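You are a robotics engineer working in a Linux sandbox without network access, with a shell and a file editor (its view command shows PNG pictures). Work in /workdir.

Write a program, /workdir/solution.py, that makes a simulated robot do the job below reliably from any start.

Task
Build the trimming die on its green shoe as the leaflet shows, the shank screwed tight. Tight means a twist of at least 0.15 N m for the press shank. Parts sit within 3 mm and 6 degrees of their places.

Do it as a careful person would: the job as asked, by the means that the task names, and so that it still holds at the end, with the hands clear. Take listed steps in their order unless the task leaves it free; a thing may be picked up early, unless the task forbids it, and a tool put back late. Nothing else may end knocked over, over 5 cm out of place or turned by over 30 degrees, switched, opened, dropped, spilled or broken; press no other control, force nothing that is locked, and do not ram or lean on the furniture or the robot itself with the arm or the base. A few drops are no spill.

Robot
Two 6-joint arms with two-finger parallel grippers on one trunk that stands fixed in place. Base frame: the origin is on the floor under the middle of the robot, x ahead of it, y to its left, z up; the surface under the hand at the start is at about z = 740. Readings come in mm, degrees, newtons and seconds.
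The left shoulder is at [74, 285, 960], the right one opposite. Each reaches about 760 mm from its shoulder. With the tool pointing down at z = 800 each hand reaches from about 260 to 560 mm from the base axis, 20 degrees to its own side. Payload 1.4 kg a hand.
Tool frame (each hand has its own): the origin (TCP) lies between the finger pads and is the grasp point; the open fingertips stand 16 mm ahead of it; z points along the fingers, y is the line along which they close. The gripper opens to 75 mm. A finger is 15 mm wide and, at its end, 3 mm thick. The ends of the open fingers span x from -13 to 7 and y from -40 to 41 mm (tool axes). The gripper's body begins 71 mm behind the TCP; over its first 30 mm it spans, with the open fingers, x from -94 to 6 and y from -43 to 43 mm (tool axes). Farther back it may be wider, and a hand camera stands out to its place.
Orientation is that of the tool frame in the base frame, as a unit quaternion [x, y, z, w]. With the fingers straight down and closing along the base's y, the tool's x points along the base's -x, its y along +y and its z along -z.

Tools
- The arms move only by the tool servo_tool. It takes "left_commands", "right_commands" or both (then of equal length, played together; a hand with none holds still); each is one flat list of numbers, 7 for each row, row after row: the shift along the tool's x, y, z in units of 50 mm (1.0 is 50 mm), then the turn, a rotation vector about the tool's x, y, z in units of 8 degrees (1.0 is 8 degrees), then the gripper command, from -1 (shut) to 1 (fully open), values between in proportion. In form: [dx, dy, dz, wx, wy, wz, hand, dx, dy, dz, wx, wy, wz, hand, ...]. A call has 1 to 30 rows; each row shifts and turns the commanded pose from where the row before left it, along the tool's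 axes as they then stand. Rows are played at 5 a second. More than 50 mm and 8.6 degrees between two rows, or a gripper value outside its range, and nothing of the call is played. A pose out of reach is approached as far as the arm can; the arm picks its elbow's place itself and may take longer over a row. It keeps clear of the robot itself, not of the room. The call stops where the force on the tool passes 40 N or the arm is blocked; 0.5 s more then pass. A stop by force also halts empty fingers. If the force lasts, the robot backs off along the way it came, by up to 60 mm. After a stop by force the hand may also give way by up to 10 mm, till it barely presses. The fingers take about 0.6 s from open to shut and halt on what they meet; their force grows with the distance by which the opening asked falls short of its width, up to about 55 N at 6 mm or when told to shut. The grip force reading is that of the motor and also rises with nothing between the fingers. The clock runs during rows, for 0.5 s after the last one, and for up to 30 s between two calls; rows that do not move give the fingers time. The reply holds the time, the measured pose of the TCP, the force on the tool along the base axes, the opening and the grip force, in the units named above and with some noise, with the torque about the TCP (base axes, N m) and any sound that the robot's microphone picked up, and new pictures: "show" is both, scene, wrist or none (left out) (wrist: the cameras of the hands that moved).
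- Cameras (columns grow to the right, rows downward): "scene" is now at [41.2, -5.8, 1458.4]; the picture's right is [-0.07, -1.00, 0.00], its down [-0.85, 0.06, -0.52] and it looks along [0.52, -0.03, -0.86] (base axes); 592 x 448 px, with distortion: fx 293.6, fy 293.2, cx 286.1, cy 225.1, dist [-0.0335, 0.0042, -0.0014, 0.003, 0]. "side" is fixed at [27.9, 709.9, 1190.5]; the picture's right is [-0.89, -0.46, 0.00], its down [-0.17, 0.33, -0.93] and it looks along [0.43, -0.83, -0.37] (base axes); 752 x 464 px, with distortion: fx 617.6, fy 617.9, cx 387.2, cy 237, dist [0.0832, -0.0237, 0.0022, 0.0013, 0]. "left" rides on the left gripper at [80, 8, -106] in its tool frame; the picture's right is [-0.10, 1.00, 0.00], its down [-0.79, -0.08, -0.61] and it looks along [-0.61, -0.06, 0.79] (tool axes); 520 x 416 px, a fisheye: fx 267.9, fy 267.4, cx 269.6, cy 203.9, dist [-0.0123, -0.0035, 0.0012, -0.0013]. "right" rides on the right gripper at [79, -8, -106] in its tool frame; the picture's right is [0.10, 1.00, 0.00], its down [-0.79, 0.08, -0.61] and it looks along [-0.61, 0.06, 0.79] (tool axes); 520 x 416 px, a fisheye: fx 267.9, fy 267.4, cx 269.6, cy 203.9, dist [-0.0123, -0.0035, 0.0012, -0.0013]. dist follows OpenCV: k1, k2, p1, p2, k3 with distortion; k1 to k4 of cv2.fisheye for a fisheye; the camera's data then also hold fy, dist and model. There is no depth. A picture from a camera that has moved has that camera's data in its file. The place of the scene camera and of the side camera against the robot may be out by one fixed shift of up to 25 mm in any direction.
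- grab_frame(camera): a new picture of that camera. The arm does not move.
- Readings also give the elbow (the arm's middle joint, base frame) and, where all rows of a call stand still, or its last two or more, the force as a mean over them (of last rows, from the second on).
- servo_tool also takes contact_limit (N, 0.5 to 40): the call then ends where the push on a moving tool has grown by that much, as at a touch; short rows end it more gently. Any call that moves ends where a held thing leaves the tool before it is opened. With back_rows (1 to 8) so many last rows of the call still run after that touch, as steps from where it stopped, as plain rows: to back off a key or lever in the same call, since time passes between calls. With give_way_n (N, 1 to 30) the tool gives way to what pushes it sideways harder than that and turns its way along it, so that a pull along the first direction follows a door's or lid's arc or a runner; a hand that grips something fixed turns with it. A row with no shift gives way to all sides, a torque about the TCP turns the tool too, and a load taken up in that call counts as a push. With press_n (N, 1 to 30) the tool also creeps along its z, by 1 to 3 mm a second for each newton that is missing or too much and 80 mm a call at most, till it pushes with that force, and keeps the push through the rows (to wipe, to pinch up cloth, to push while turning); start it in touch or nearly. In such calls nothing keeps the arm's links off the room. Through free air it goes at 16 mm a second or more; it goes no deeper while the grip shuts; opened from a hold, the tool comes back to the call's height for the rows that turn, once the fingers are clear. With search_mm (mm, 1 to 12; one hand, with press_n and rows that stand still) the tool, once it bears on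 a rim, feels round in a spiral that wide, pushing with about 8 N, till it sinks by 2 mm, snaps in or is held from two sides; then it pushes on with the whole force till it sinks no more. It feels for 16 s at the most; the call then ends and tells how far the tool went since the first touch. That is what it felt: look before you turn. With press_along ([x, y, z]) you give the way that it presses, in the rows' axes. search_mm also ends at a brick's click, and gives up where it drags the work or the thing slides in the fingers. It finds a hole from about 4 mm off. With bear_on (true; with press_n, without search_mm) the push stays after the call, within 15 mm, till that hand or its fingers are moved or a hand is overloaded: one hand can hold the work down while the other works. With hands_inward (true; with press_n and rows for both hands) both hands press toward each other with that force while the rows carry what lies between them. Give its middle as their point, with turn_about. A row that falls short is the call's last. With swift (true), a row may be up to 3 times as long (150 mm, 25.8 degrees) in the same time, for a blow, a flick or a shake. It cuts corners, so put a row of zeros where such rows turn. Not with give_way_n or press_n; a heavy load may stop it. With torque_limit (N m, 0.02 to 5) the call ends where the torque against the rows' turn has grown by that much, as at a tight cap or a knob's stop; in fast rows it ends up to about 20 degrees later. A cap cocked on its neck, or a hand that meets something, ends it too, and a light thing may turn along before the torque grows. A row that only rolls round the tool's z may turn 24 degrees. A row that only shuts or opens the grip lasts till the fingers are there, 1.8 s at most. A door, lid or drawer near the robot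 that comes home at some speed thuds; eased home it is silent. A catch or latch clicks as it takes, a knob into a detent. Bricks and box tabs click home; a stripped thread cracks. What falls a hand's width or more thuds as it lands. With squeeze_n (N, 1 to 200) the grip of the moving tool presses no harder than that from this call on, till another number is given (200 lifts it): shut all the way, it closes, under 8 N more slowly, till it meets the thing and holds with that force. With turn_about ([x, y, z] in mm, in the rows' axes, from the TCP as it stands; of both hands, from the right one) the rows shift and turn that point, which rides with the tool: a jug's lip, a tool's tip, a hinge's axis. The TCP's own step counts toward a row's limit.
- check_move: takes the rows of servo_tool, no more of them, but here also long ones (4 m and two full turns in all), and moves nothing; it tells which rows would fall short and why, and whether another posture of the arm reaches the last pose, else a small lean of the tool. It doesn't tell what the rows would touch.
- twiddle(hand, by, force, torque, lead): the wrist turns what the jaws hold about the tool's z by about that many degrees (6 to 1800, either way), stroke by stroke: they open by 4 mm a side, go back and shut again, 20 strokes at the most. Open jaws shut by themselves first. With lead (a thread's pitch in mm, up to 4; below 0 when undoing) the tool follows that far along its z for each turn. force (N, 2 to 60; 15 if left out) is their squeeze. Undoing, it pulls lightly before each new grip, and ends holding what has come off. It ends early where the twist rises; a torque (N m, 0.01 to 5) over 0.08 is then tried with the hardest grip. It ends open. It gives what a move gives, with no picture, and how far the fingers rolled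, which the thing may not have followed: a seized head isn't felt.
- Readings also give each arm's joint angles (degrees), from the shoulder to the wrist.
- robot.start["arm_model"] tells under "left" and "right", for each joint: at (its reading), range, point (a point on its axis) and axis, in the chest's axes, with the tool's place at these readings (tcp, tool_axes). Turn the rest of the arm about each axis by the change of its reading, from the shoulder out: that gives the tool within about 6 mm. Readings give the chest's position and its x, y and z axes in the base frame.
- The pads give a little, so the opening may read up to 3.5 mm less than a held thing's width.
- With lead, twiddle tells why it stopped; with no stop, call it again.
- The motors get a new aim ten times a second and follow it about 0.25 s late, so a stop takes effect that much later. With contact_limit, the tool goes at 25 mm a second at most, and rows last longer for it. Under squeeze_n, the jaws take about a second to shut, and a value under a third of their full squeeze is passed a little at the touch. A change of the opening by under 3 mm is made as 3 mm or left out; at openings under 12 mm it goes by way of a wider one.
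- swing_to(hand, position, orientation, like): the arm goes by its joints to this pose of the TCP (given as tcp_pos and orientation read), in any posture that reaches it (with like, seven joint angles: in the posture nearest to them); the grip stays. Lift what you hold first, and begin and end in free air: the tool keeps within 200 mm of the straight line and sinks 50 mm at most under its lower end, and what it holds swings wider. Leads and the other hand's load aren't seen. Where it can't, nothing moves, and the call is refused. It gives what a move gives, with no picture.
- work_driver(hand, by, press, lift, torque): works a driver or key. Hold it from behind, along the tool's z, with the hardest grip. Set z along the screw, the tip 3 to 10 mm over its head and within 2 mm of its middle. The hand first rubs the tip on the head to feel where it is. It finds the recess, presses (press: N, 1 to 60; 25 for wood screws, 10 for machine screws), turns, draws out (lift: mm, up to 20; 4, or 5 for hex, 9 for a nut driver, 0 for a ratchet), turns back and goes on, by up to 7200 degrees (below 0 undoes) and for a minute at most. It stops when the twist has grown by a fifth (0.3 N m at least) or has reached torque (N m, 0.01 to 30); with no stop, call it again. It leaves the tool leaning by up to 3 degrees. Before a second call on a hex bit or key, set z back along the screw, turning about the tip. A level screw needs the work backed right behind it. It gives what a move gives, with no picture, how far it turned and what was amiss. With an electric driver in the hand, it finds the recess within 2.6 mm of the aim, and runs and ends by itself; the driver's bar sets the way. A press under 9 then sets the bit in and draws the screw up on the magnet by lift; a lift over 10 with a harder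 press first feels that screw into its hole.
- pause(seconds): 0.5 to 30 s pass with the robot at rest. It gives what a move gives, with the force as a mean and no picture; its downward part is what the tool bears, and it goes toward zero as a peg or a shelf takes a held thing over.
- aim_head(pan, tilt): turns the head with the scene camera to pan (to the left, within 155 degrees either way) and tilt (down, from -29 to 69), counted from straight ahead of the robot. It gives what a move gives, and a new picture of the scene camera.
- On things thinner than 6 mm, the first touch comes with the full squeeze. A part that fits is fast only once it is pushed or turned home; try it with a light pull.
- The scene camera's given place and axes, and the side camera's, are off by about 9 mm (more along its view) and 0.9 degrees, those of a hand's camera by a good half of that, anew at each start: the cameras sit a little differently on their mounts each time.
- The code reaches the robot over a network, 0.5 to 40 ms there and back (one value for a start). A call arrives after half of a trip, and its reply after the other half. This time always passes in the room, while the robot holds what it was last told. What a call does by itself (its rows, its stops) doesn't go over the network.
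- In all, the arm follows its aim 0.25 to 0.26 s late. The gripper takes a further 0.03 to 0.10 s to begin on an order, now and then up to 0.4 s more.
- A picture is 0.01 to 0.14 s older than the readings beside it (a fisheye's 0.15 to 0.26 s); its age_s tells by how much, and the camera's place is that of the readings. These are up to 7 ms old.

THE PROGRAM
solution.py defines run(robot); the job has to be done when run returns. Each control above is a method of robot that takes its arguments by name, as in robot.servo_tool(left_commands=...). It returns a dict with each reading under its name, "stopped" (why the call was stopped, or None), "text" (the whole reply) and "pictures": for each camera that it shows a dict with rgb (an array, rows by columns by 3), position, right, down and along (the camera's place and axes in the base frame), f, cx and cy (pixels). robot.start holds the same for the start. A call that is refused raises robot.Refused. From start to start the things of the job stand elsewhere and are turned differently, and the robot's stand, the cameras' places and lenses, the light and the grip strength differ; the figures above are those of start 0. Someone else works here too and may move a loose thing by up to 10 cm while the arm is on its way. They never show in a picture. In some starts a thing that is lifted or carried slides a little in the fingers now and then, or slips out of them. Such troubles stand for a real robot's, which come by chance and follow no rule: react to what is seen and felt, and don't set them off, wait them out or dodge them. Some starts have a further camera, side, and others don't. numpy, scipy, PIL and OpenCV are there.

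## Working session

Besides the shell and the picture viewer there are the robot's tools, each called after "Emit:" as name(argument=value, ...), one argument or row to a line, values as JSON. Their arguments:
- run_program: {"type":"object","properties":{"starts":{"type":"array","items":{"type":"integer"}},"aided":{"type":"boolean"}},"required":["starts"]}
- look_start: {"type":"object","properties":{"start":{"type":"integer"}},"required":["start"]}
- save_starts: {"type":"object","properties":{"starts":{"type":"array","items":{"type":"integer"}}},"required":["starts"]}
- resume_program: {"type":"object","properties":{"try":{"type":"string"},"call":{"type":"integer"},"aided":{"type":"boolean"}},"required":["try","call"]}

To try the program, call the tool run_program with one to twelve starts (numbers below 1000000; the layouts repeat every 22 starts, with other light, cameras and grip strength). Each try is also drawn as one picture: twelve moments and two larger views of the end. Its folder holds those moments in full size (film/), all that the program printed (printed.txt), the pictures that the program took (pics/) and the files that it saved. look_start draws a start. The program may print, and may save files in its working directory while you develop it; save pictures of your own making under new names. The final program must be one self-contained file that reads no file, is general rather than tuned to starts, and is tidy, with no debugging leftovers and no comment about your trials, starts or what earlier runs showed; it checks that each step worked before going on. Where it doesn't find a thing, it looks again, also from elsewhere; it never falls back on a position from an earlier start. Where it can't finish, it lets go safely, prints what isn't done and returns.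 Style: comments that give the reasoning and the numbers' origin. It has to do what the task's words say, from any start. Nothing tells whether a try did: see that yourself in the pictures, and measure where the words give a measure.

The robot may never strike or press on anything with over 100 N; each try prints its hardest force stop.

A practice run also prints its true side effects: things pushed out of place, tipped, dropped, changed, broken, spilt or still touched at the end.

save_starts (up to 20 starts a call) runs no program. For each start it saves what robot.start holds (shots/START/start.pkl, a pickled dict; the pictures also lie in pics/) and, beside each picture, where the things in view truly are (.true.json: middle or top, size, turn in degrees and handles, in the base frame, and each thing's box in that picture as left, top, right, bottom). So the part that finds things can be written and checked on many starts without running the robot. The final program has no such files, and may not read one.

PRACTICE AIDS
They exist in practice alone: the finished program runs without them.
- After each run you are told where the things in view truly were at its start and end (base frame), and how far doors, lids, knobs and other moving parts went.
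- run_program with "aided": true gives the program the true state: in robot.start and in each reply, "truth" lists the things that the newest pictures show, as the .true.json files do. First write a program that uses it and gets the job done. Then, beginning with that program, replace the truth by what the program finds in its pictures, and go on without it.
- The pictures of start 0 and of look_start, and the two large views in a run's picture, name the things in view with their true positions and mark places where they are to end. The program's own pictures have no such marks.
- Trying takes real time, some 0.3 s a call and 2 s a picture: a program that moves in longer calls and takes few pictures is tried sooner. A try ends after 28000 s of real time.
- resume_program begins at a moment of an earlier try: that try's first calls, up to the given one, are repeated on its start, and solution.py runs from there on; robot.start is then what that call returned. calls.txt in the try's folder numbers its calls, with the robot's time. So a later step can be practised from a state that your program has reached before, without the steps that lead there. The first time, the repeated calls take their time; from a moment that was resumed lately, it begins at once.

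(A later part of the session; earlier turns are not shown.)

```bash
cd /workdir && cat dev/sum.sh dev/full.py dev/ed.py; cat dev/tr.py; sed -n 1,200p dev/harness.py
```

```text
#!/bin/bash
# what was unusual, one paragraph per start
cd /workdir; python3 dev/sum.py "$@"
from tr import *
def main(robot):
    job=restore(robot); fresh=job is None; job=JOB[0]=job or Job(robot)
    if fresh: job.take_stock(); log('shoe',fmt(job.calibration.x[-3:]))
    until=open('/workdir/dev/until.txt').read().strip()
    if until: del KINDS[[short(k) for k in KINDS].index(until)+1:]; sol.Job.of_kind_=Job.of_kind; Job.tighten=lambda job,s:setattr(job,'tight',True); Job.of_kind=lambda job,k,built:[0] if k is SHANK and built else job.of_kind_(k,built)
    try: job.build(); job.finish(); print('done')
    except Trouble as t: print('GAVE UP',t); log('! GAVE UP',t)
    job.withdraw()
def path(f): return '/workdir/'+(f if '/' in f else 'src/'+f+'.py')
def sub(f,a,b):
    f=path(f); s=open(f).read()
    assert s.count(a)==1,(f,s.count(a),a)
    open(f,'w').write(s.replace(a,b))
def between(f,a,b,new):
    """replace from a up to (not including) b; b=None: to the end"""
    f=path(f); s=open(f).read(); assert s.count(a)==1,(f,s.count(a),a); i=s.index(a); j=len(s) if b is None else s.index(b,i+1)
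    open(f,'w').write(s[:i]+new+s[j:])
"""Logging by wrapping methods (development only)."""
from ck import *
import sol,inspect,ck
JOB=[None]; OFF=np.zeros(3)
def wrap(cls,name,after=None,before=None):
    f=getattr(cls,name)
    def g(*a,**k):
        if before: before(*a,**k)
        r=f(*a,**k)
        if after: after(r,*a,**k)
        return r
    setattr(cls,name,g)
def fmt(v,n=1): return '['+' '.join(('%.*f'%(n,x)).replace('-0.0','0') if abs(x)<.05 and n==1 else '%.*f'%(n,x) for x in np.ravel(v))+']'
def roomstep(A,B):
    """B less A, along the room's axes"""
    return np.r_[B[:3,3]-A[:3,3],np.degrees(Rotation.from_matrix(B[:3,:3]@A[:3,:3].T).as_rotvec())]
def caller():
    f=sys._getframe(2)
    while f and not(f.f_code.co_filename.endswith('sol.py') and f.f_code.co_name not in('glide','follow','bring','<lambda>','<genexpr>','<listcomp>','sight','look','must','verify')): f=f.f_back
    return f.f_code.co_name if f else ''
short=lambda k:k.name.split()[0 if k is STRIPPER else -1]
def true_near(job,kind,T):
    name={'punch':'trimming punch'}.get(kind.name,kind.name); tt=[t for t in job.robot.last.get('truth',[]) if t['name']==name]
    if not tt: return ''
    t=min(tt,key=lambda t:norm(t['centre']-T[:3,3])); d=t['centre']-T[:3,3]
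    o=[t['centre']-job.calibration.shoe()[:3,3] for t in job.robot.last.get('truth',[]) if t['name']=='die shoe']
    if o: OFF[:2]=o[0][:2]
    return ' TRUE%s tilt %d/%.0f'%(fmt(d-OFF),t['tilt'],angle(T[:3,2],UP)) if norm(d)<150 else ''
def after_follow(r,a,path,pace=1.,rest=0,free=True,**k):
    if not np.isfinite(np.array(path)).all(): return log('! stop in',caller(),ck.BASE+a.robot.n,'nan')
    job=JOB[0]; H=job.in_hand if job and job.held else np.eye(4); T=a.tool()@H; goal=a.links(np.array(path[-1]))[6]@H
    S=inv(a.calibration.shoe())
    log('   %d'%(ck.BASE+a.robot.n),a.name[0],caller(),'at',fmt((S@T)[:3,3]),'miss',fmt(roomstep(S@goal,S@T)),'load %.0f'%a.load[0],'F',fmt(a.force,0),'gap %.1f'%a.gap,'' if r else 'STOP '+str(a.stop))
    if not r: log('! stop in',caller(),ck.BASE+a.robot.n,a.stop)
wrap(Arm,'follow',after_follow)
def after_sight(f,job,part,shots,cov):
    shot=shots[-1]; c=caller()
    if c=='find_on_guide': return
    if c=='check_hold' and sys._getframe(2).f_locals['drop']: return log('  slid?',sys._getframe(2).f_locals['drop'],'%.2f'%f.score)
    n=overlay(shot,[(part.kind.shape,f.T,job.things(part),(255,0,255))],c); S=inv(job.calibration.shoe())
    log('  fit',c,short(part.kind),'pic',n,'shoe %.2f/%d%s'%(shot.shoe.score,shot.shoe.count,'' if shot.shoe.used else 'x'),'score %.2f/%d'%(f.score,f.count),'moved',fmt(roomstep(S@part.T,S@f.T))+true_near(job,part.kind,f.T))
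    os.makedirs('fits',exist_ok=True); pickle.dump((c,part.kind.name,shot.picture,shot.T,shot.free,part.T,cov,job.things(part),f.T,f.score,[t for t in job.robot.last.get('truth',[])],job.arm.tool(),OFF),open('fits/%03d.pkl'%n,'wb'))
wrap(Job,'sight',after_sight)
def after_plan(m,job,kind):
    if m is None: return log('PLAN',short(kind),'none')
    kind=m.part.kind
    G=kind.grips[m.grip]; u=m.source; T=u.poses[u.like(m.grip)]@G
    log('PLAN',short(kind),m.source.arm.name[0],'cost %.0f'%m.cost,'at',fmt(m.part.T[:3,3],0),'tilt %.0f'%angle(m.part.T[:3,2],UP),'grip',fmt(G[:3,3],0),'pitch %.0f/%.0f'%(angle(T[:3,2],-UP),angle(G[:3,2],-UP)),'seat' if m.target.seat is not None else 'to '+fmt(m.target.poses[0][:3,3],0),'lean',u.leans[u.like(m.grip)],m.target.leans[m.target.like(m.grip)])
wrap(Job,'choose',after_plan)
wrap(Job,'step',before=lambda job,kind:save(job,short(kind)))
wrap(Job,'set_square',before=lambda job,*a:save(job,'square'))
wrap(Job,'tighten',before=lambda job,*a:save(job,'tighten'))
wrap(Job,'recover',before=lambda job,t:log('! TROUBLE',ck.BASE+job.robot.n,t))
wrap(Job,'shut_on',lambda r,job,k,g,*a:log('  shut gap %.1f of %.1f'%(job.arm.gap,k.widths[g]),fmt(getattr(job,'stroke',[]),2)))
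wrap(Job,'note_slide',lambda r,job,d:log('! slide %.1f'%d) if d else 0)
wrap(Job,'check_hold',lambda r,job:log('  held check_hold',short(job.held.kind),true_near(job,job.held.kind,job.held_pose())))
wrap(Job,'check_seat',lambda r,job,p:log('  left %.1f'%p.proud,true_near(job,p.kind,p.T)))
wrap(Job,'push_home',before=lambda job,p:log('! push home'))
def after_guide(r,job,part,seat,shots):
    T=job.calibration.shoe()@seat@shift(z=r[1]); n=overlay(shots[-1],[(part.kind.shape,T,job.things(part),(255,0,255))],'guide'); log('  guide pic',n,'score %.2f proud %.1f'%r)
wrap(Job,'find_on_guide',after_guide)
def after_add(found,job,sv,kind,*a):
    tr=truth(start_no()%22) if not job.robot.last.get('truth') or len(sv.shots)>20 else job.robot.last['truth']; out=[]
    for p in found:
        d=[t['centre']-p.T[:3,3] for t in tr if t['name']==kind.name]
        out.append('%.2f'%p.fit.rank+fmt(p.T[:3,3],0)+'t%.0f'%angle(p.T[:3,2],UP)+('e%.0f'%norm(np.array(d)).min() if d else ''))
    log('FOUND',short(kind),*out)
wrap(Bench,'add_parts',after_add)
_lfs=Calibration.learn_from_shoe
def lfs(c,shot,*a):
    side,q,causes=shot.taken; tool=lambda:inv(c.shoe())@c.camera(*shot.taken)@inv(c.mount(side)); A=tool(); f=_lfs(c,shot,*a); d=roomstep(A,tool())
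    if a and JOB[0] and JOB[0].parts and norm(d[:3])>2.5 and f.used: log(('! ' if norm(d[:3])>4 else '  ')+'jump',side,fmt(d),'q',fmt(q,0),'load %.0f'%JOB[0].arm.borne,'%.2f/%d'%(f.score,f.count))
    return f
Calibration.learn_from_shoe=lfs
import os
os.environ['OPENBLAS_NUM_THREADS']='1'
import pickle, glob, time, traceback, sys, numpy as np, cv2
np.set_printoptions(precision=2,suppress=True,linewidth=200)
LOG=None
def log(*a):
    global LOG
    if LOG is None: LOG=open('log.txt','w')
    print(*a,file=LOG,flush=True)
def strip(r):
    r=dict(r); r['pictures']={c:{k:v for k,v in p.items() if k!='rgb'} for c,p in r.get('pictures',{}).items()}; return r
class Rec:
    def __init__(s,robot):
        s.robot=robot; s.start=robot.start; s.Refused=robot.Refused; s.n=0; s.f=open('log.pkl','wb'); s.last=robot.start
        pickle.dump(('start',{},robot.start),s.f)
    def __getattr__(s,name):
        if name.startswith('_'): raise AttributeError(name)
        def call(**k):
            r=getattr(s.robot,name)(**k); s.n+=1
            if 'clock' in r: s.last=r
            pickle.dump((name,k,strip(r)),s.f); s.f.flush(); return r
        return call
def records(folder):
    f=open(folder+'/log.pkl','rb'); out=[]
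    try:
        while True: out.append(pickle.load(f))
    except (EOFError,pickle.UnpicklingError): pass
    files={c:[p for p in sorted(glob.glob(f'{folder}/pics/*_{c}.png'),key=lambda p:int(os.path.basename(p).split('_')[0])) if not os.path.basename(p).startswith('000_')] for c in('left','right','scene','side')}
    need={c:sum(c in r['pictures'] for n,k,r in out[1:]) for c in files}
    for c in files: files[c]=files[c][len(files[c])-need[c]:]
    for n,k,r in out[1:]:
        for c,p in r['pictures'].items(): p['file']=files[c].pop(0)
    return out
def rgb(p):
    p=dict(p)
    if 'rgb' not in p: p['rgb']=cv2.imread(p['file'])[:,:,::-1].copy()
    return p
class Done(BaseException): pass
class Replay:
    class Refused(Exception): pass
    def __init__(s,folder,n=0):
        s.L=records(folder); s.start=s.L[0][2]; s.n=n; s.last=s.start
    def __getattr__(s,name):
        if name.startswith('_'): raise AttributeError(name)
        def call(**k):
            s.n+=1
            if s.n>=len(s.L) or s.L[s.n][0]!=name: raise Done('%d %s'%(s.n,name))
            r=dict(s.L[s.n][2]); r['pictures']={c:rgb(p) for c,p in r['pictures'].items()}
            if 'clock' in r: s.last=r
            return r
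        return call
def run(robot,main):
    r=Rec(robot)
    try: main(r)
    except Exception: log(traceback.format_exc()); print(traceback.format_exc()[-150:])
    print('calls',r.n,'clock',r.last['clock'],'cpu %.0f'%time.process_time(),'MB',__import__('resource').getrusage(0).ru_maxrss//1024)
```

```bash
cd /workdir && cat dev/sum.py | head -40; dev/sum.sh 036; grep -n "PLAN bush" runs/036_start19/log.txt runs/035_start17/log.txt
```

```text
import sys,re,glob
for a in sys.argv[1:]:
  for d in sorted(glob.glob('/workdir/runs/'+a+'*')):
    segs=[]; cur=None
    for l in open(d+'/log.txt'):
        l=l.rstrip()
        m=re.match(r'PLAN (\w+) (.) cost (\d+) at (\[.*?\]) tilt (\d+) grip .*? pitch (\d+)/\d+ (seat|to|over)',l)
        if m: cur=['%s(%s%s p%s%s)'%(m[1],m[2],' t'+m[5] if int(m[5])>3 else '',m[6],'' if m[7]=='seat' else ' '+m[7]),m[7]!='seat' or int(m[3])>19]; segs.append(cur); continue
        if cur is None: cur=['',False]; segs.append(cur)
        m=re.match(r'  left (\S+)\s*(TRUE\[\S+ \S+ (\S+)\])?',l)
        if m and (float(m[1])>1.4 or m[3] and abs(float(m[3]))>1.5): cur[0]+=' %s%s'%(m[1],'e'+m[3] if m[3] else ''); cur[1]=True
        if l.startswith('PLAN'): cur[0]+=' '+l; cur[1]=True
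        if l.startswith('!') and not l.startswith('! stop in') or 'Error' in l:
            l=re.sub(r'the arm did not get there: (stopped in row \d+ \(\w+ hand\): )?|\(the readings.*|; the commanded.*|TROUBLE |the ','',l); cur[0]+=' '+l.replace('! ','!'); cur[1]=True
        m=re.match(r'  fit set_square (\w+) .* score (\S+)/\d+ moved \[(\S+) (\S+) \S+ \S+ \S+ (\S+)\]',l)
        if m: cur[0]+=' sq-%s(%s %s %s°)'%(m[1][:2],m[3],m[4],m[5]); cur[1]=True
    print('#',d.split('start')[-1],' | '.join(s for s,k in segs if k))
# 10 pin(r p18 to) | spring(r p30) !386 die spring is not where it was | spring(r p30) 2.5e-2.5 | shank(r t88 p34) sq-pl(0.1 0.2 -1.9°) sq-pl(-0.2 0.1 -0.3°) sq-pu(0.3 0.3 -1.5°)
# 15 pin(r t95 p18 to) | pin(l t90 p48) | block(l p1 to) | shank(r t89 p1 to) !570 press shank is not where it was | shank(r t90 p30) sq-pl(0.6 0.6 -2.3°) sq-pl(-0.3 0.3 0.1°) sq-pu(-0.4 0.9 -2.9°) sq-pu(-0.2 -0.3 0.0°)
# 18 pin(l t91 p1 to) | pin(l t90 p48) 1.5e0.5 | spring(r p30) !399 die spring is not where it was | spring(r p48) !jump -1 [-2.6 0.4 -11.4 -0.4 -2.3 0] q [-14 55 76 21 51 -49] load 0 0.79/59 !433 die spring is not where it was | shank(r t90 p19) sq-pl(0.9 -0.4 -2.0°) sq-pl(0.3 0.4 0.4°) sq-pu(0.5 0.4 -0.7°)
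# 19 spring(r p30) !364 die spring is not where it was | bush(r p5) 9.1e-1.1 !push home 9.0e0.0 !push home 9.0e-1.0 !push home !516 guide bush does not go home and has to come out again | bush(r p6) 8.7e-0.7 !push home !579 force on tool passed its limit at 57 N  | bush(r t180 p42 to) | shank(r t89 p29) sq-pl(0.1 1.1 -0.2°) sq-pu(-0.3 0.7 -1.8°) sq-pu(-0.1 0.6 0.5°)
# 2 pillar(r p66 to) | pin(r p45 to) | block(l p54) !jump 1 [-7.6 2.4 -4.8 -0.1 -0.4 -0.7] q [14 71 34 55 38 -70] load 4 0.52/129 !jump 1 [-7.3 1.1 -4.1 -0.1 0.2 -0.7] q [9 72 29 60 36 -76] load 0 0.56/97 | stripper(l p42) !402 stripper plate is not between fingers | stripper(l p42) !slide 3.2 | plate(l p18) !516 out of reach | plate(l p48) | bush(l p42) 3.7e-0.7 !push home 3.2e-1.2 !push home | shank(r t86 p40 to) !699 press shank did not stay where it was set down | shank(r t89 p35) sq-pl(0.4 -0.2 -2.8°) sq-pl(-1.3 -1.2 0.4°) sq-pl(0.2 0.4 -0.7°) sq-pu(-0.4 0.0 -2.0°)
# 21 pin(l p42) 1.6e-0.6 !push home | pin(r t90 p0 to) | pillar(r p42) 4.8e-4.8 !push home | spring(r p36 to) | shank(l t88 p10) sq-pl(0.9 0.2 -2.1°) sq-pl(0.1 0.8 0.2°) sq-pu(0.0 0.1 -1.4°)
runs/036_start19/log.txt:483:PLAN bush r cost 15 at [368 -274 761] tilt 1 grip [2 0 19] pitch 5/6 seat lean 0.0 0.0
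runs/036_start19/log.txt:585:PLAN bush r cost 15 at [415 -427 762] tilt 0 grip [2 0 19] pitch 6/6 seat lean 0.0 0.0
runs/036_start19/log.txt:656:PLAN bush r cost 15 at [417 -428 762] tilt 0 grip [2 0 19] pitch 6/6 seat lean 0.0 0.0
runs/036_start19/log.txt:689:PLAN bush r cost 36 at [439 -511 749] tilt 180 grip [-8 0 -15] pitch 42/138 to [338 292 766] lean 0.0 0
runs/036_start19/log.txt:709:PLAN bush l cost 18 at [341 294 767] tilt 90 grip [-7 0 17] pitch 42/48 seat lean 0.0 0.0
runs/035_start17/log.txt:568:PLAN bush r cost 15 at [362 -392 762] tilt 1 grip [-6 0 17] pitch 42/42 seat lean 0.0 0.0
runs/035_start17/log.txt:628:PLAN bush r cost 17 at [679 -305 749] tilt 1 grip [-5 0 18] pitch 37/36 seat lean 0.0 0.0
runs/035_start17/log.txt:647:PLAN bush r cost 37 at [683 -274 747] tilt 54 grip [7 0 17] pitch 37/18 to [390 -185 761] lean 0.0 0.0
runs/035_start17/log.txt:665:PLAN bush r cost 18 at [694 -281 747] tilt 2 grip [-5 0 18] pitch 37/36 seat lean 0.0 0.0
runs/035_start17/log.txt:681:PLAN bush r cost 54 at [699 -277 749] tilt 179 grip [6 0 -17] pitch 41/138 to [391 -95 761] lean 0.0 0
runs/035_start17/log.txt:703:PLAN bush r cost 35 at [392 -93 760] tilt 180 grip [10 0 -13] pitch 54/126 to [405 -365 766] lean 0.0 0
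runs/035_start17/log.txt:723:PLAN bush r cost 18 at [403 -365 766] tilt 90 grip [-7 0 17] pitch 42/48 seat lean 0.0 0.0
```

```bash
cd /workdir && sed -n '495,545p;596,656p' runs/036_start19/log.txt | cut -c1-150
```

```text
  slid? 10 0.25
  held check_hold bush  TRUE[-0.7 -0.4 -1.1] tilt 1/0
   451 r seek at [-76.4 -0.6 110.2] miss [-0.4 -0.6 -0.8 0.1 0.2 -0.1] load 0 F [0 0 1] gap 26.9 
   452 r seek at [-76.2 -0.2 103.9] miss [-0.2 -0.2 1.9 0.1 -0.3 0.1] load 0 F [2 -1 0] gap 26.9 
   453 r seek at [-75.5 1.7 93.1] miss [0.5 1.7 -7.9 0.8 0.6 0.0] load -3 F [-1 -1 1] gap 26.9 
   454 r lower at [-75.7 1.3 80.5] miss [0.3 0.9 -9.6 0.4 0.5 -0.1] load -8 F [5 3 5] gap 26.9 
   455 r lower at [-75.5 1.5 80.0] miss [0.5 1.6 2.5 0.1 -0.3 -0.1] load -8 F [4 2 9] gap 26.9 
   456 r lower at [-75.7 1.5 80.3] miss [0.6 2.1 3.2 0.1 -0.3 0.0] load -11 F [-5 -0 12] gap 26.9 
   457 r lower at [-75.8 1.5 80.4] miss [0.6 2.7 3.1 0.2 -0.1 0.0] load -14 F [-3 1 14] gap 26.9 
   458 r lower at [-75.5 1.3 80.3] miss [0.9 3.1 2.9 0.3 -0.1 0.1] load -17 F [-2 2 18] gap 26.9 
   459 r lower at [-75.5 1.0 80.2] miss [1.1 3.3 2.9 0.5 0.1 0.0] load -20 F [-4 1 21] gap 26.9 
   460 r lower at [-76.1 1.9 79.6] miss [0.8 4.5 2.4 0.6 0.2 0.1] load -23 F [-1 2 26] gap 26.9 
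   461 r lower at [-76.3 2.2 79.0] miss [0.5 5.5 2.4 0.8 0.3 0.1] load -26 F [-2 1 26] gap 26.9 
   462 r lower at [-75.9 1.4 78.1] miss [0.8 5.5 2.1 0.9 0.4 0.2] load -27 F [-4 1 27] gap 26.9 
   463 r lower at [-75.6 1.1 79.4] miss [0.3 0.8 1.3 0.4 -0.1 0.1] load -1 F [4 2 2] gap 26.9 
   464 r let_go at [-75.0 -2.0 96.2] miss [-0.7 -0.7 -0.2 0 0.0 0] load 0 F [2 2 -1] gap 40.9 
   465 r let_go at [-78.5 0.8 141.4] miss [-1.0 -1.1 0.4 -0.2 0.0 0.0] load 0 F [-1 0 -1] gap 40.9 
   467 r go at [-89.5 -41.3 193.3] miss [-0.1 -0.1 4.1 -0.4 0.1 0.0] load 0 F [0 0 -2] gap 75.0 
  guide pic 46 score 0.74 proud 9.1
  left 9.1  TRUE[-1.1 1.2 -1.1] tilt 4/0
! push home
   469 r go at [-86.6 18.1 135.7] miss [0.2 -0.5 -0.3 0.1 -0.1 0.1] load 0 F [3 -1 0] gap 40.9 
   471 r reach at [-83.2 11.3 111.1] miss [-1.1 0.8 -3.8 0.5 0.2 -0.3] load 0 F [-1 2 1] gap 40.9 
   472 r reach at [-82.5 10.0 117.4] miss [-0.4 -0.6 2.4 -0.5 -0.2 0.2] load 0 F [1 -1 -1] gap 40.9 
   473 r grasp at [-75.7 1.1 96.2] miss [1.9 -1.8 1.3 0 -0.3 0.4] load 0 F [0 0 1] gap 40.9 
  shut gap 26.9 of 28.8 []
   475 r lower at [-74.8 0.1 79.3] miss [1.2 0.1 3.2 0.0 -0.3 0.1] load -8 F [0 1 11] gap 26.9 
   476 r lower at [-74.9 0 79.4] miss [1.7 0.0 3.1 -0.1 -0.4 0.1] load -11 F [0 1 13] gap 26.9 
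   477 r lower at [-74.9 -0.4 79.7] miss [2.2 -0.3 3.3 -0.2 -0.4 0.1] load -14 F [0 2 16] gap 26.9 
   478 r lower at [-75.1 -0.4 79.8] miss [2.6 -0.6 3.1 -0.3 -0.4 0.1] load -17 F [1 2 20] gap 26.9 
   479 r lower at [-76.5 1.0 78.6] miss [1.7 0.6 1.8 -0.1 -0.1 0.3] load -20 F [0 2 21] gap 26.9 
   480 r lower at [-76.4 0.9 78.6] miss [1.5 1.0 3.0 -0.1 -0.2 0.3] load -20 F [-0 2 20] gap 26.9 
   481 r lower at [-76.2 0.8 78.2] miss [1.5 1.4 2.7 -0.1 -0.1 0.4] load -23 F [-1 2 23] gap 26.9 
   482 r lower at [-76.1 0.5 76.7] miss [1.5 1.5 1.5 0.0 0.1 0.5] load -26 F [-0 1 25] gap 26.9 
   483 r lower at [-76.1 0.5 76.7] miss [1.4 1.8 3.0 0.1 0.1 0.5] load -26 F [-2 0 25] gap 26.9 
   484 r lower at [-76.0 0.1 77.6] miss [1.5 1.7 3.9 -0.1 0.1 0.5] load -27 F [-0 1 28] gap 26.9 
   485 r lower at [-75.7 0.1 79.0] miss [0.3 0.1 1.4 0.2 -0.3 -0.1] load -1 F [-2 1 -1] gap 26.9 
   486 r let_go at [-77.2 -1.5 96.6] miss [-1.5 -1.5 0.3 0.1 0.2 -0.4] load 0 F [-2 -1 -0] gap 40.9 
   487 r let_go at [-86.7 13.0 139.6] miss [-0.2 -1.4 2.0 -0.2 -0.2 0] load 0 F [1 -1 -2] gap 40.9 
   489 r go at [-24.1 39.8 207.4] miss [-0.1 -0.4 -1.2 0.1 0.2 0.1] load 0 F [-3 -2 -2] gap 75.0 
  guide pic 47 score 0.60 proud 9.0
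  left 9.0  TRUE[-1.1 0.1 0.0] tilt 3/0
! push home
   491 r go at [-86.3 18.6 138.2] miss [0.5 0 2.3 -0.2 -0.3 0] load 0 F [2 2 1] gap 40.9 
   493 r reach at [-82.4 11.9 112.8] miss [-0.3 1.4 -2.0 0.3 -0.1 0.2] load 0 F [-1 0 0] gap 40.9 
   494 r reach at [-82.6 9.4 114.8] miss [-0.5 -1.1 -0.1 0.2 0.4 0] load 0 F [-4 -0 -1] gap 40.9 
   495 r grasp at [-77.4 2.2 94.7] miss [0.3 -0.6 -0.1 0.1 0.1 0] load 0 F [0 0 1] gap 40.9 
  shut gap 26.9 of 28.8 []
   497 r lower at [-75.9 -0.2 79.2] miss [0.1 -0.2 3.2 0 -0.2 0.1] load -8 F [0 2 12] gap 26.9 
   498 r lower at [-75.8 -0.3 79.3] miss [0.3 -0.4 3.0 -0.4 0.3 0.2] load -11 F [-0 0 13] gap 26.9 
   499 r lower at [-75.5 0 79.6] miss [0.7 -0.3 3.3 -0.4 0.2 0.2] load -14 F [-1 1 17] gap 26.9 
  slid? 10 0.35
  held check_hold bush  TRUE[0.3 -0.2 -1.4] tilt 1/0
   545 r seek at [-76.2 0.0 111.5] miss [-0.2 0.0 0.5 0.1 -0.1 0.2] load 0 F [0 0 -0] gap 26.9 
   546 r seek at [-77.1 -0.2 101.6] miss [-1.1 -0.2 -0.4 0.2 0.3 0.1] load 0 F [-3 -3 -0] gap 26.9 
   547 r seek at [-76.6 0.7 98.0] miss [-0.6 0.7 -3.0 0.2 0.2 0.1] load -3 F [1 1 0] gap 26.9 
   548 r lower at [-76.9 1.8 85.0] miss [-0.5 1.7 -10.0 0.5 0.4 0.2] load -8 F [0 0 1] gap 26.9 
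   549 r lower at [-76.4 1.5 79.3] miss [-0.2 2.2 -2.6 0.6 0.4 0.1] load -8 F [1 1 7] gap 26.9 
   550 r lower at [-76.3 1.5 79.2] miss [-0.1 2.9 2.8 0.4 0.3 0.1] load -8 F [2 3 10] gap 26.9 
   551 r lower at [-76.0 1.5 79.5] miss [0.2 3.6 3.4 0.3 0.2 0.1] load -11 F [0 1 11] gap 26.9 
   552 r lower at [-76.0 1.3 79.5] miss [0.4 4.1 3.0 0.5 0.2 0.1] load -14 F [-4 0 15] gap 26.9 
   553 r lower at [-75.8 1.0 79.4] miss [0.9 4.4 2.9 0.5 0.2 0.1] load -17 F [-4 0 19] gap 26.9 
   554 r lower at [-75.7 1.0 79.6] miss [1.3 4.8 3.2 0.5 0.2 0.2] load -20 F [-2 2 20] gap 26.9 
   555 r lower at [-76.3 1.6 79.1] miss [1.0 5.8 2.5 0.6 0.3 0.3] load -23 F [-2 2 24] gap 26.9 
   556 r lower at [-76.8 2.2 77.2] miss [0.8 6.7 1.1 0.7 0.4 0.5] load -26 F [-2 1 28] gap 26.9 
   557 r lower at [-76.7 2.3 76.2] miss [1.0 6.8 1.9 0.8 0.4 0.5] load -26 F [-3 3 27] gap 26.9 
   558 r lower at [-76.6 1.9 76.7] miss [1.3 6.5 3.5 0.8 0.2 0.5] load -26 F [-2 2 28] gap 26.9 
   559 r lower at [-76.6 1.9 74.9] miss [1.6 6.6 1.2 0.9 0.4 0.6] load -27 F [-2 2 28] gap 26.9 
   560 r lower at [-76.5 1.8 74.9] miss [1.9 6.6 3.0 0.9 0.2 0.6] load -27 F [0 2 29] gap 26.9 
   561 r lower at [-75.9 -0.3 78.5] miss [0.6 -0.4 3.6 0.1 -0.3 0.1] load -1 F [1 2 2] gap 26.9 
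   562 r let_go at [-76.3 -0.6 97.3] miss [-2.4 -0.9 -0.6 -0.1 0.2 -0.5] load 0 F [1 1 -1] gap 40.9 
   563 r let_go at [-81.3 -2.4 142.6] miss [-0.4 -0.5 0.6 -0.1 0.1 -0.1] load 0 F [-2 0 -1] gap 40.9 
   565 r go at [-34.7 30.8 172.0] miss [1.7 -1.6 3.1 -0.3 -0.5 0.4] load 0 F [0 -0 -2] gap 75.0 
  guide pic 53 score 0.66 proud 8.7
  left 8.7  TRUE[-0.1 0.1 -0.7] tilt 3/0
! push home
   567 r go at [-100.0 0.3 133.8] miss [-2.5 0.3 -1.8 0.1 0.5 0] load 0 F [4 2 0] gap 40.9 
   569 r reach at [-88.6 0.7 113.8] miss [-0.4 0.7 -0.8 0.3 0.2 -0.1] load 0 F [0 -0 1] gap 40.9 
   570 r grasp at [-79.9 -1.1 94.6] miss [-0.6 -1.1 0.1 -0.1 0.0 0.0] load 0 F [-1 -0 1] gap 40.9 
  shut gap 27.8 of 28.8 []
   572 r lower at [-76.1 -1.1 78.8] miss [-0.1 -1.1 3.1 -0.3 0.2 0] load -8 F [1 0 13] gap 27.8 
   573 r lower at [-75.7 -0.9 78.4] miss [0.2 -1.5 2.6 -0.3 0.3 -0.1] load -11 F [2 -1 15] gap 27.8 
   574 r lower at [-75.7 -1.2 78.5] miss [0.4 -2.2 3.1 -0.4 0.3 -0.2] load -14 F [1 1 18] gap 27.8 
   575 r lower at [-75.8 -0.7 78.4] miss [0.4 -2.3 3.0 -1.1 -0.3 -0.1] load -17 F [-0 1 16] gap 27.8 
   576 r lower at [-75.8 -0.6 78.8] miss [0.5 -2.6 3.4 -0.8 -0.1 -0.2] load -20 F [-3 -1 20] gap 27.8 
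   577 r lower at [-76.9 0.6 77.7] miss [-0.5 -1.6 1.9 -0.5 0.1 -0.2] load -23 F [1 1 22] gap 27.8 
   579 r lower at [-75.9 1.3 73.0] miss [0.1 -0.7 -1.7 0 0.0 -0.1] load -23 F [2 1 4] gap 27.8 STOP stopped in row 4 (right hand): the force on the to
! stop in lower 579 stopped in row 4 (right hand): the force on the tool passed its limit at 57 N (the readings are from after the stop); the commande
! TROUBLE 579 the arm did not get there: stopped in row 4 (right hand): the force on the tool passed its limit at 57 N (the readings are from after th
   580 r put_aside at [-75.9 2.3 98.8] miss [0.0 1.1 -19.2 1.3 1.2 0.1] load 0 F [2 2 -6] gap 27.8 
   581 r put_aside at [-64.7 -7.4 142.9] miss [11.2 -8.6 24.9 -3.0 -3.2 -0.1] load 8 F [2 0 -1] gap 27.8 
   582 r put_aside at [-80.8 5.7 111.0] miss [-4.9 4.5 -7.0 1.1 1.5 0] load 0 F [0 0 1] gap 27.8 
   584 r go at [-344.7 -40.3 3.1] miss [1.9 -1.3 1.3 -0.3 -0.1 -0.2] load 0 F [2 0 -1] gap 27.8 
  fit check_hold bush pic 54 shoe 0.00/0x score 0.55/56 moved [-2.4 -3.0 -0.5 -0.7 0.9 0.0] TRUE[-3.9 3.1 0.4] tilt 2/1
  slid? 4 0.28
  slid? 7 0.16
  slid? 10 0.17
  held check_hold bush  TRUE[-1.9 -0.1 -0.1] tilt 2/0
   586 r set_down at [-347.0 -39.4 -17.2] miss [-0.4 -0.4 0.0 0 0.1 0.0] load 0 F [0 0 1] gap 27.8 
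   587 r set_down at [-347.1 -40.1 -22.9] miss [-0.5 -1.1 1.4 -0.1 0.1 0.3] load 0 F [1 -1 4] gap 27.8 
   588 r set_down at [-347.0 -40.2 -22.8] miss [-0.4 -1.2 1.4 -0.1 0.2 0.1] load -2 F [1 -1 4] gap 27.8 
   589 r let_go at [-343.4 -36.1 -9.8] miss [0.8 0.9 -1.7 0.3 0.1 0.1] load 0 F [0 0 1] gap 40.7 
   590 r let_go at [-331.3 -20.9 30.1] miss [-0.2 1.7 -1.2 0.5 -0.4 0.1] load 0 F [2 -1 -1] gap 40.7 
  fit set_down bush pic 55 shoe 0.00/0x score 0.59/77 moved [-0.8 -0.2 0.4 -0.5 0.4 -0.1] TRUE[-1.9 0.9 -0.1] tilt 0/1
   592 r go at [-324.4 57.0 157.4] miss [0.1 -0.2 -0.5 -0.3 -0.2 0.1] load 0 F [2 -1 0] gap 74.8 
   594 r go at [-322.7 -10.0 170.2] miss [1.6 1.0 -0.3 0.3 0.0 0.4] load 0 F [-4 -1 -0] gap 74.8 
   596 r go at [-325.2 -68.5 154.8] miss [-0.9 -0.1 0.1 0.0 -0.1 -0.3] load 0 F [-2 1 -1] gap 74.8 
   598 r go at [-434.7 -74.2 151.9] miss [-0.1 -1.4 0.5 -0.3 0.2 0] load 0 F [-2 4 -2] gap 74.8 
   600 r go at [-312.6 -70.6 165.7] miss [0.2 0.1 0 0 0.0 -0.1] load 0 F [2 -1 0] gap 74.8 
FOUND bush 0.95[417 -428 762]t0e7
== checkpoint 601 bush t=1086
PLAN bush r cost 15 at [417 -428 762] tilt 0 grip [2 0 19] pitch 6/6 seat lean 0.0 0.0
```

```bash
cd /workdir && sed -n '656,740p' runs/036_start19/log.txt | grep -E "seek|lower|left|PLAN" | cut -c1-125; for d in runs/03[2-6]_start*; do echo -n "$(basename $d): "; awk '/^PLAN/{k=$2} /^! push home/{if(k=="bush")printf "PH "} k=="bush" && / lower at/{match($0,/at \[[^]]*\]/); split(substr($0,RSTART+4,RLENGTH-5),a," "); match($0,/load [-0-9]+/); l=substr($0,RSTART+5,RLENGTH-5); if(a[3]<74 && prev>=74) printf "%s ", l; prev=a[3]} /seek at/{prev=99}' $d/log.txt; echo; done
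```

```text
PLAN bush r cost 15 at [417 -428 762] tilt 0 grip [2 0 19] pitch 6/6 seat lean 0.0 0.0
   610 r seek at [-74.3 0.5 110.2] miss [1.7 0.5 -0.8 0.1 -0.1 0.2] load 0 F [5 1 -0] gap 27.6 
   611 r seek at [-75.1 -0.4 104.6] miss [0.9 -0.4 2.6 -0.4 -0.2 -0.2] load 0 F [2 2 -0] gap 27.6 
   612 r seek at [-77.1 -0.2 93.6] miss [-1.1 -0.2 -7.4 -0.1 0.6 -0.2] load -3 F [1 0 0] gap 27.6 
   613 r lower at [-76.5 -0.4 75.5] miss [-0.5 -0.3 -15.1 0.6 0.9 -0.2] load -8 F [1 1 5] gap 27.6 
   614 r lower at [-76.4 -0.4 73.2] miss [-0.6 -0.4 0.7 -0.1 0.2 -0.1] load -8 F [2 2 8] gap 27.6 
   615 r lower at [-76.3 -0.4 71.6] miss [-0.6 -0.5 1.4 -0.2 0.1 -0.1] load -8 F [2 0 12] gap 27.6 
   616 r lower at [-76.1 -0.4 71.8] miss [-0.6 -0.7 2.8 -0.3 -0.1 -0.1] load -8 F [2 -2 13] gap 27.6 
   617 r lower at [-76.1 -0.4 71.8] miss [-0.7 -0.8 2.8 -0.4 -0.1 -0.2] load -11 F [-1 -2 13] gap 27.6 
   618 r lower at [-76.1 -0.4 71.5] miss [-0.7 -1.0 2.5 -0.5 0.1 -0.1] load -14 F [-3 -2 15] gap 27.6 
   619 r lower at [-76.2 -0.5 71.4] miss [-0.8 -1.2 2.4 -0.4 0.1 -0.1] load -17 F [-0 1 17] gap 27.6 
   620 r lower at [-76.1 -0.5 71.5] miss [-0.8 -1.4 2.5 -0.4 0.1 -0.1] load -20 F [0 -0 21] gap 27.6 
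   621 r lower at [-77.1 1.0 70.0] miss [-1.8 -0.1 1.0 -0.2 0.3 0] load -23 F [1 -1 25] gap 27.6 
   622 r lower at [-76.4 0.1 70.8] miss [-1.6 -0.4 1.8 -0.4 0.1 0] load -23 F [1 -2 24] gap 27.6 
   623 r lower at [-75.9 -0.2 69.7] miss [0.1 -0.1 -1.1 0 0.1 -0.1] load -1 F [-4 -2 0] gap 27.6 
  left 0.4  TRUE[-0.1 0.1 -0.4] tilt 0/0
PLAN bush r cost 36 at [439 -511 749] tilt 180 grip [-8 0 -15] pitch 42/138 to [338 292 766] lean 0.0 0
PLAN bush l cost 18 at [341 294 767] tilt 90 grip [-7 0 17] pitch 42/48 seat lean 0.0 0.0
   654 l seek at [76.5 1.5 107.0] miss [0.5 1.5 -4.0 0.5 -0.1 -0.1] load 0 F [-2 1 -0] gap 26.9 
   655 l seek at [74.9 0.8 98.1] miss [-1.1 0.8 -3.9 0.3 0.1 0.1] load 0 F [2 0 -0] gap 26.9 
   656 l seek at [76.1 2.0 96.8] miss [0.1 2.0 -4.2 0.7 -0.1 0.2] load -3 F [0 -0 -1] gap 26.9 
   657 l lower at [77.1 2.2 82.5] miss [1.3 1.5 -11.3 0.1 -0.9 -0.1] load -8 F [3 -3 1] gap 26.9 
   658 l lower at [76.7 1.7 75.4] miss [1.6 1.8 -4.0 0.4 -0.7 0.1] load -8 F [0 -1 9] gap 26.9 
   659 l lower at [75.8 1.7 74.6] miss [1.2 2.3 2.2 0.4 -0.2 0.3] load -8 F [-1 1 10] gap 26.9 
   660 l lower at [76.5 1.3 74.7] miss [1.9 2.4 3.1 0.4 0.0 0.2] load -11 F [-4 2 12] gap 26.9 
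   661 l lower at [76.4 1.3 74.3] miss [2.2 2.7 2.6 0.6 0 0.2] load -14 F [-3 3 14] gap 26.9 
   662 l lower at [76.3 1.5 73.5] miss [2.4 3.3 2.2 0.9 0 0.3] load -17 F [-3 1 18] gap 26.9 
   663 l lower at [76.4 2.9 70.7] miss [2.8 5.0 0.2 1.4 -0.1 0.3] load -20 F [0 2 21] gap 26.9 
   664 l lower at [76.2 0.9 72.4] miss [3.0 4.1 3.4 1.2 0 0.3] load -20 F [-4 4 21] gap 26.9 
   665 l lower at [76.1 2.1 67.8] miss [3.1 5.5 -1.6 1.4 -0.1 0.4] load -23 F [-2 3 23] gap 26.9 
   666 l lower at [76.1 1.9 67.8] miss [3.0 5.9 0.9 1.4 -0.1 0.3] load -23 F [-2 2 25] gap 26.9 
   667 l lower at [75.9 1.5 70.5] miss [0.2 0.8 0.5 0.5 0.2 0.3] load -1 F [4 -0 2] gap 26.9 
032_start11: -8 PH -8 
032_start12: -8 -11 
032_start13: -14 PH -8 
032_start14: -8 PH -8 
032_start7: -8 PH -8 
032_start9: 
033_start13: -8 -16 
033_start14: -10 PH -8 PH 
033_start4: -11 -11 
033_start6: -8 -10 
033_start8: -8 PH -8 
033_start9: PH -8 PH -8 
034_start0: -8 -8 
034_start16: 
034_start2: 
034_start20: -20 -8 
034_start3: -11 -8 PH -27 PH -8 
034_start5: -17 PH -8 
035_start1: -8 -8 
035_start15: 
035_start16: -14 PH -8 
035_start17: PH -8 -8 
035_start19: 
035_start2: 
036_start10: -8 -8 
036_start15: -14 -11 
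036_start18: -10 -20 
036_start19: PH PH PH PH -23 -8 -17 
036_start2: -17 -20 PH -20 PH -14 
036_start21: -8 -8 
```

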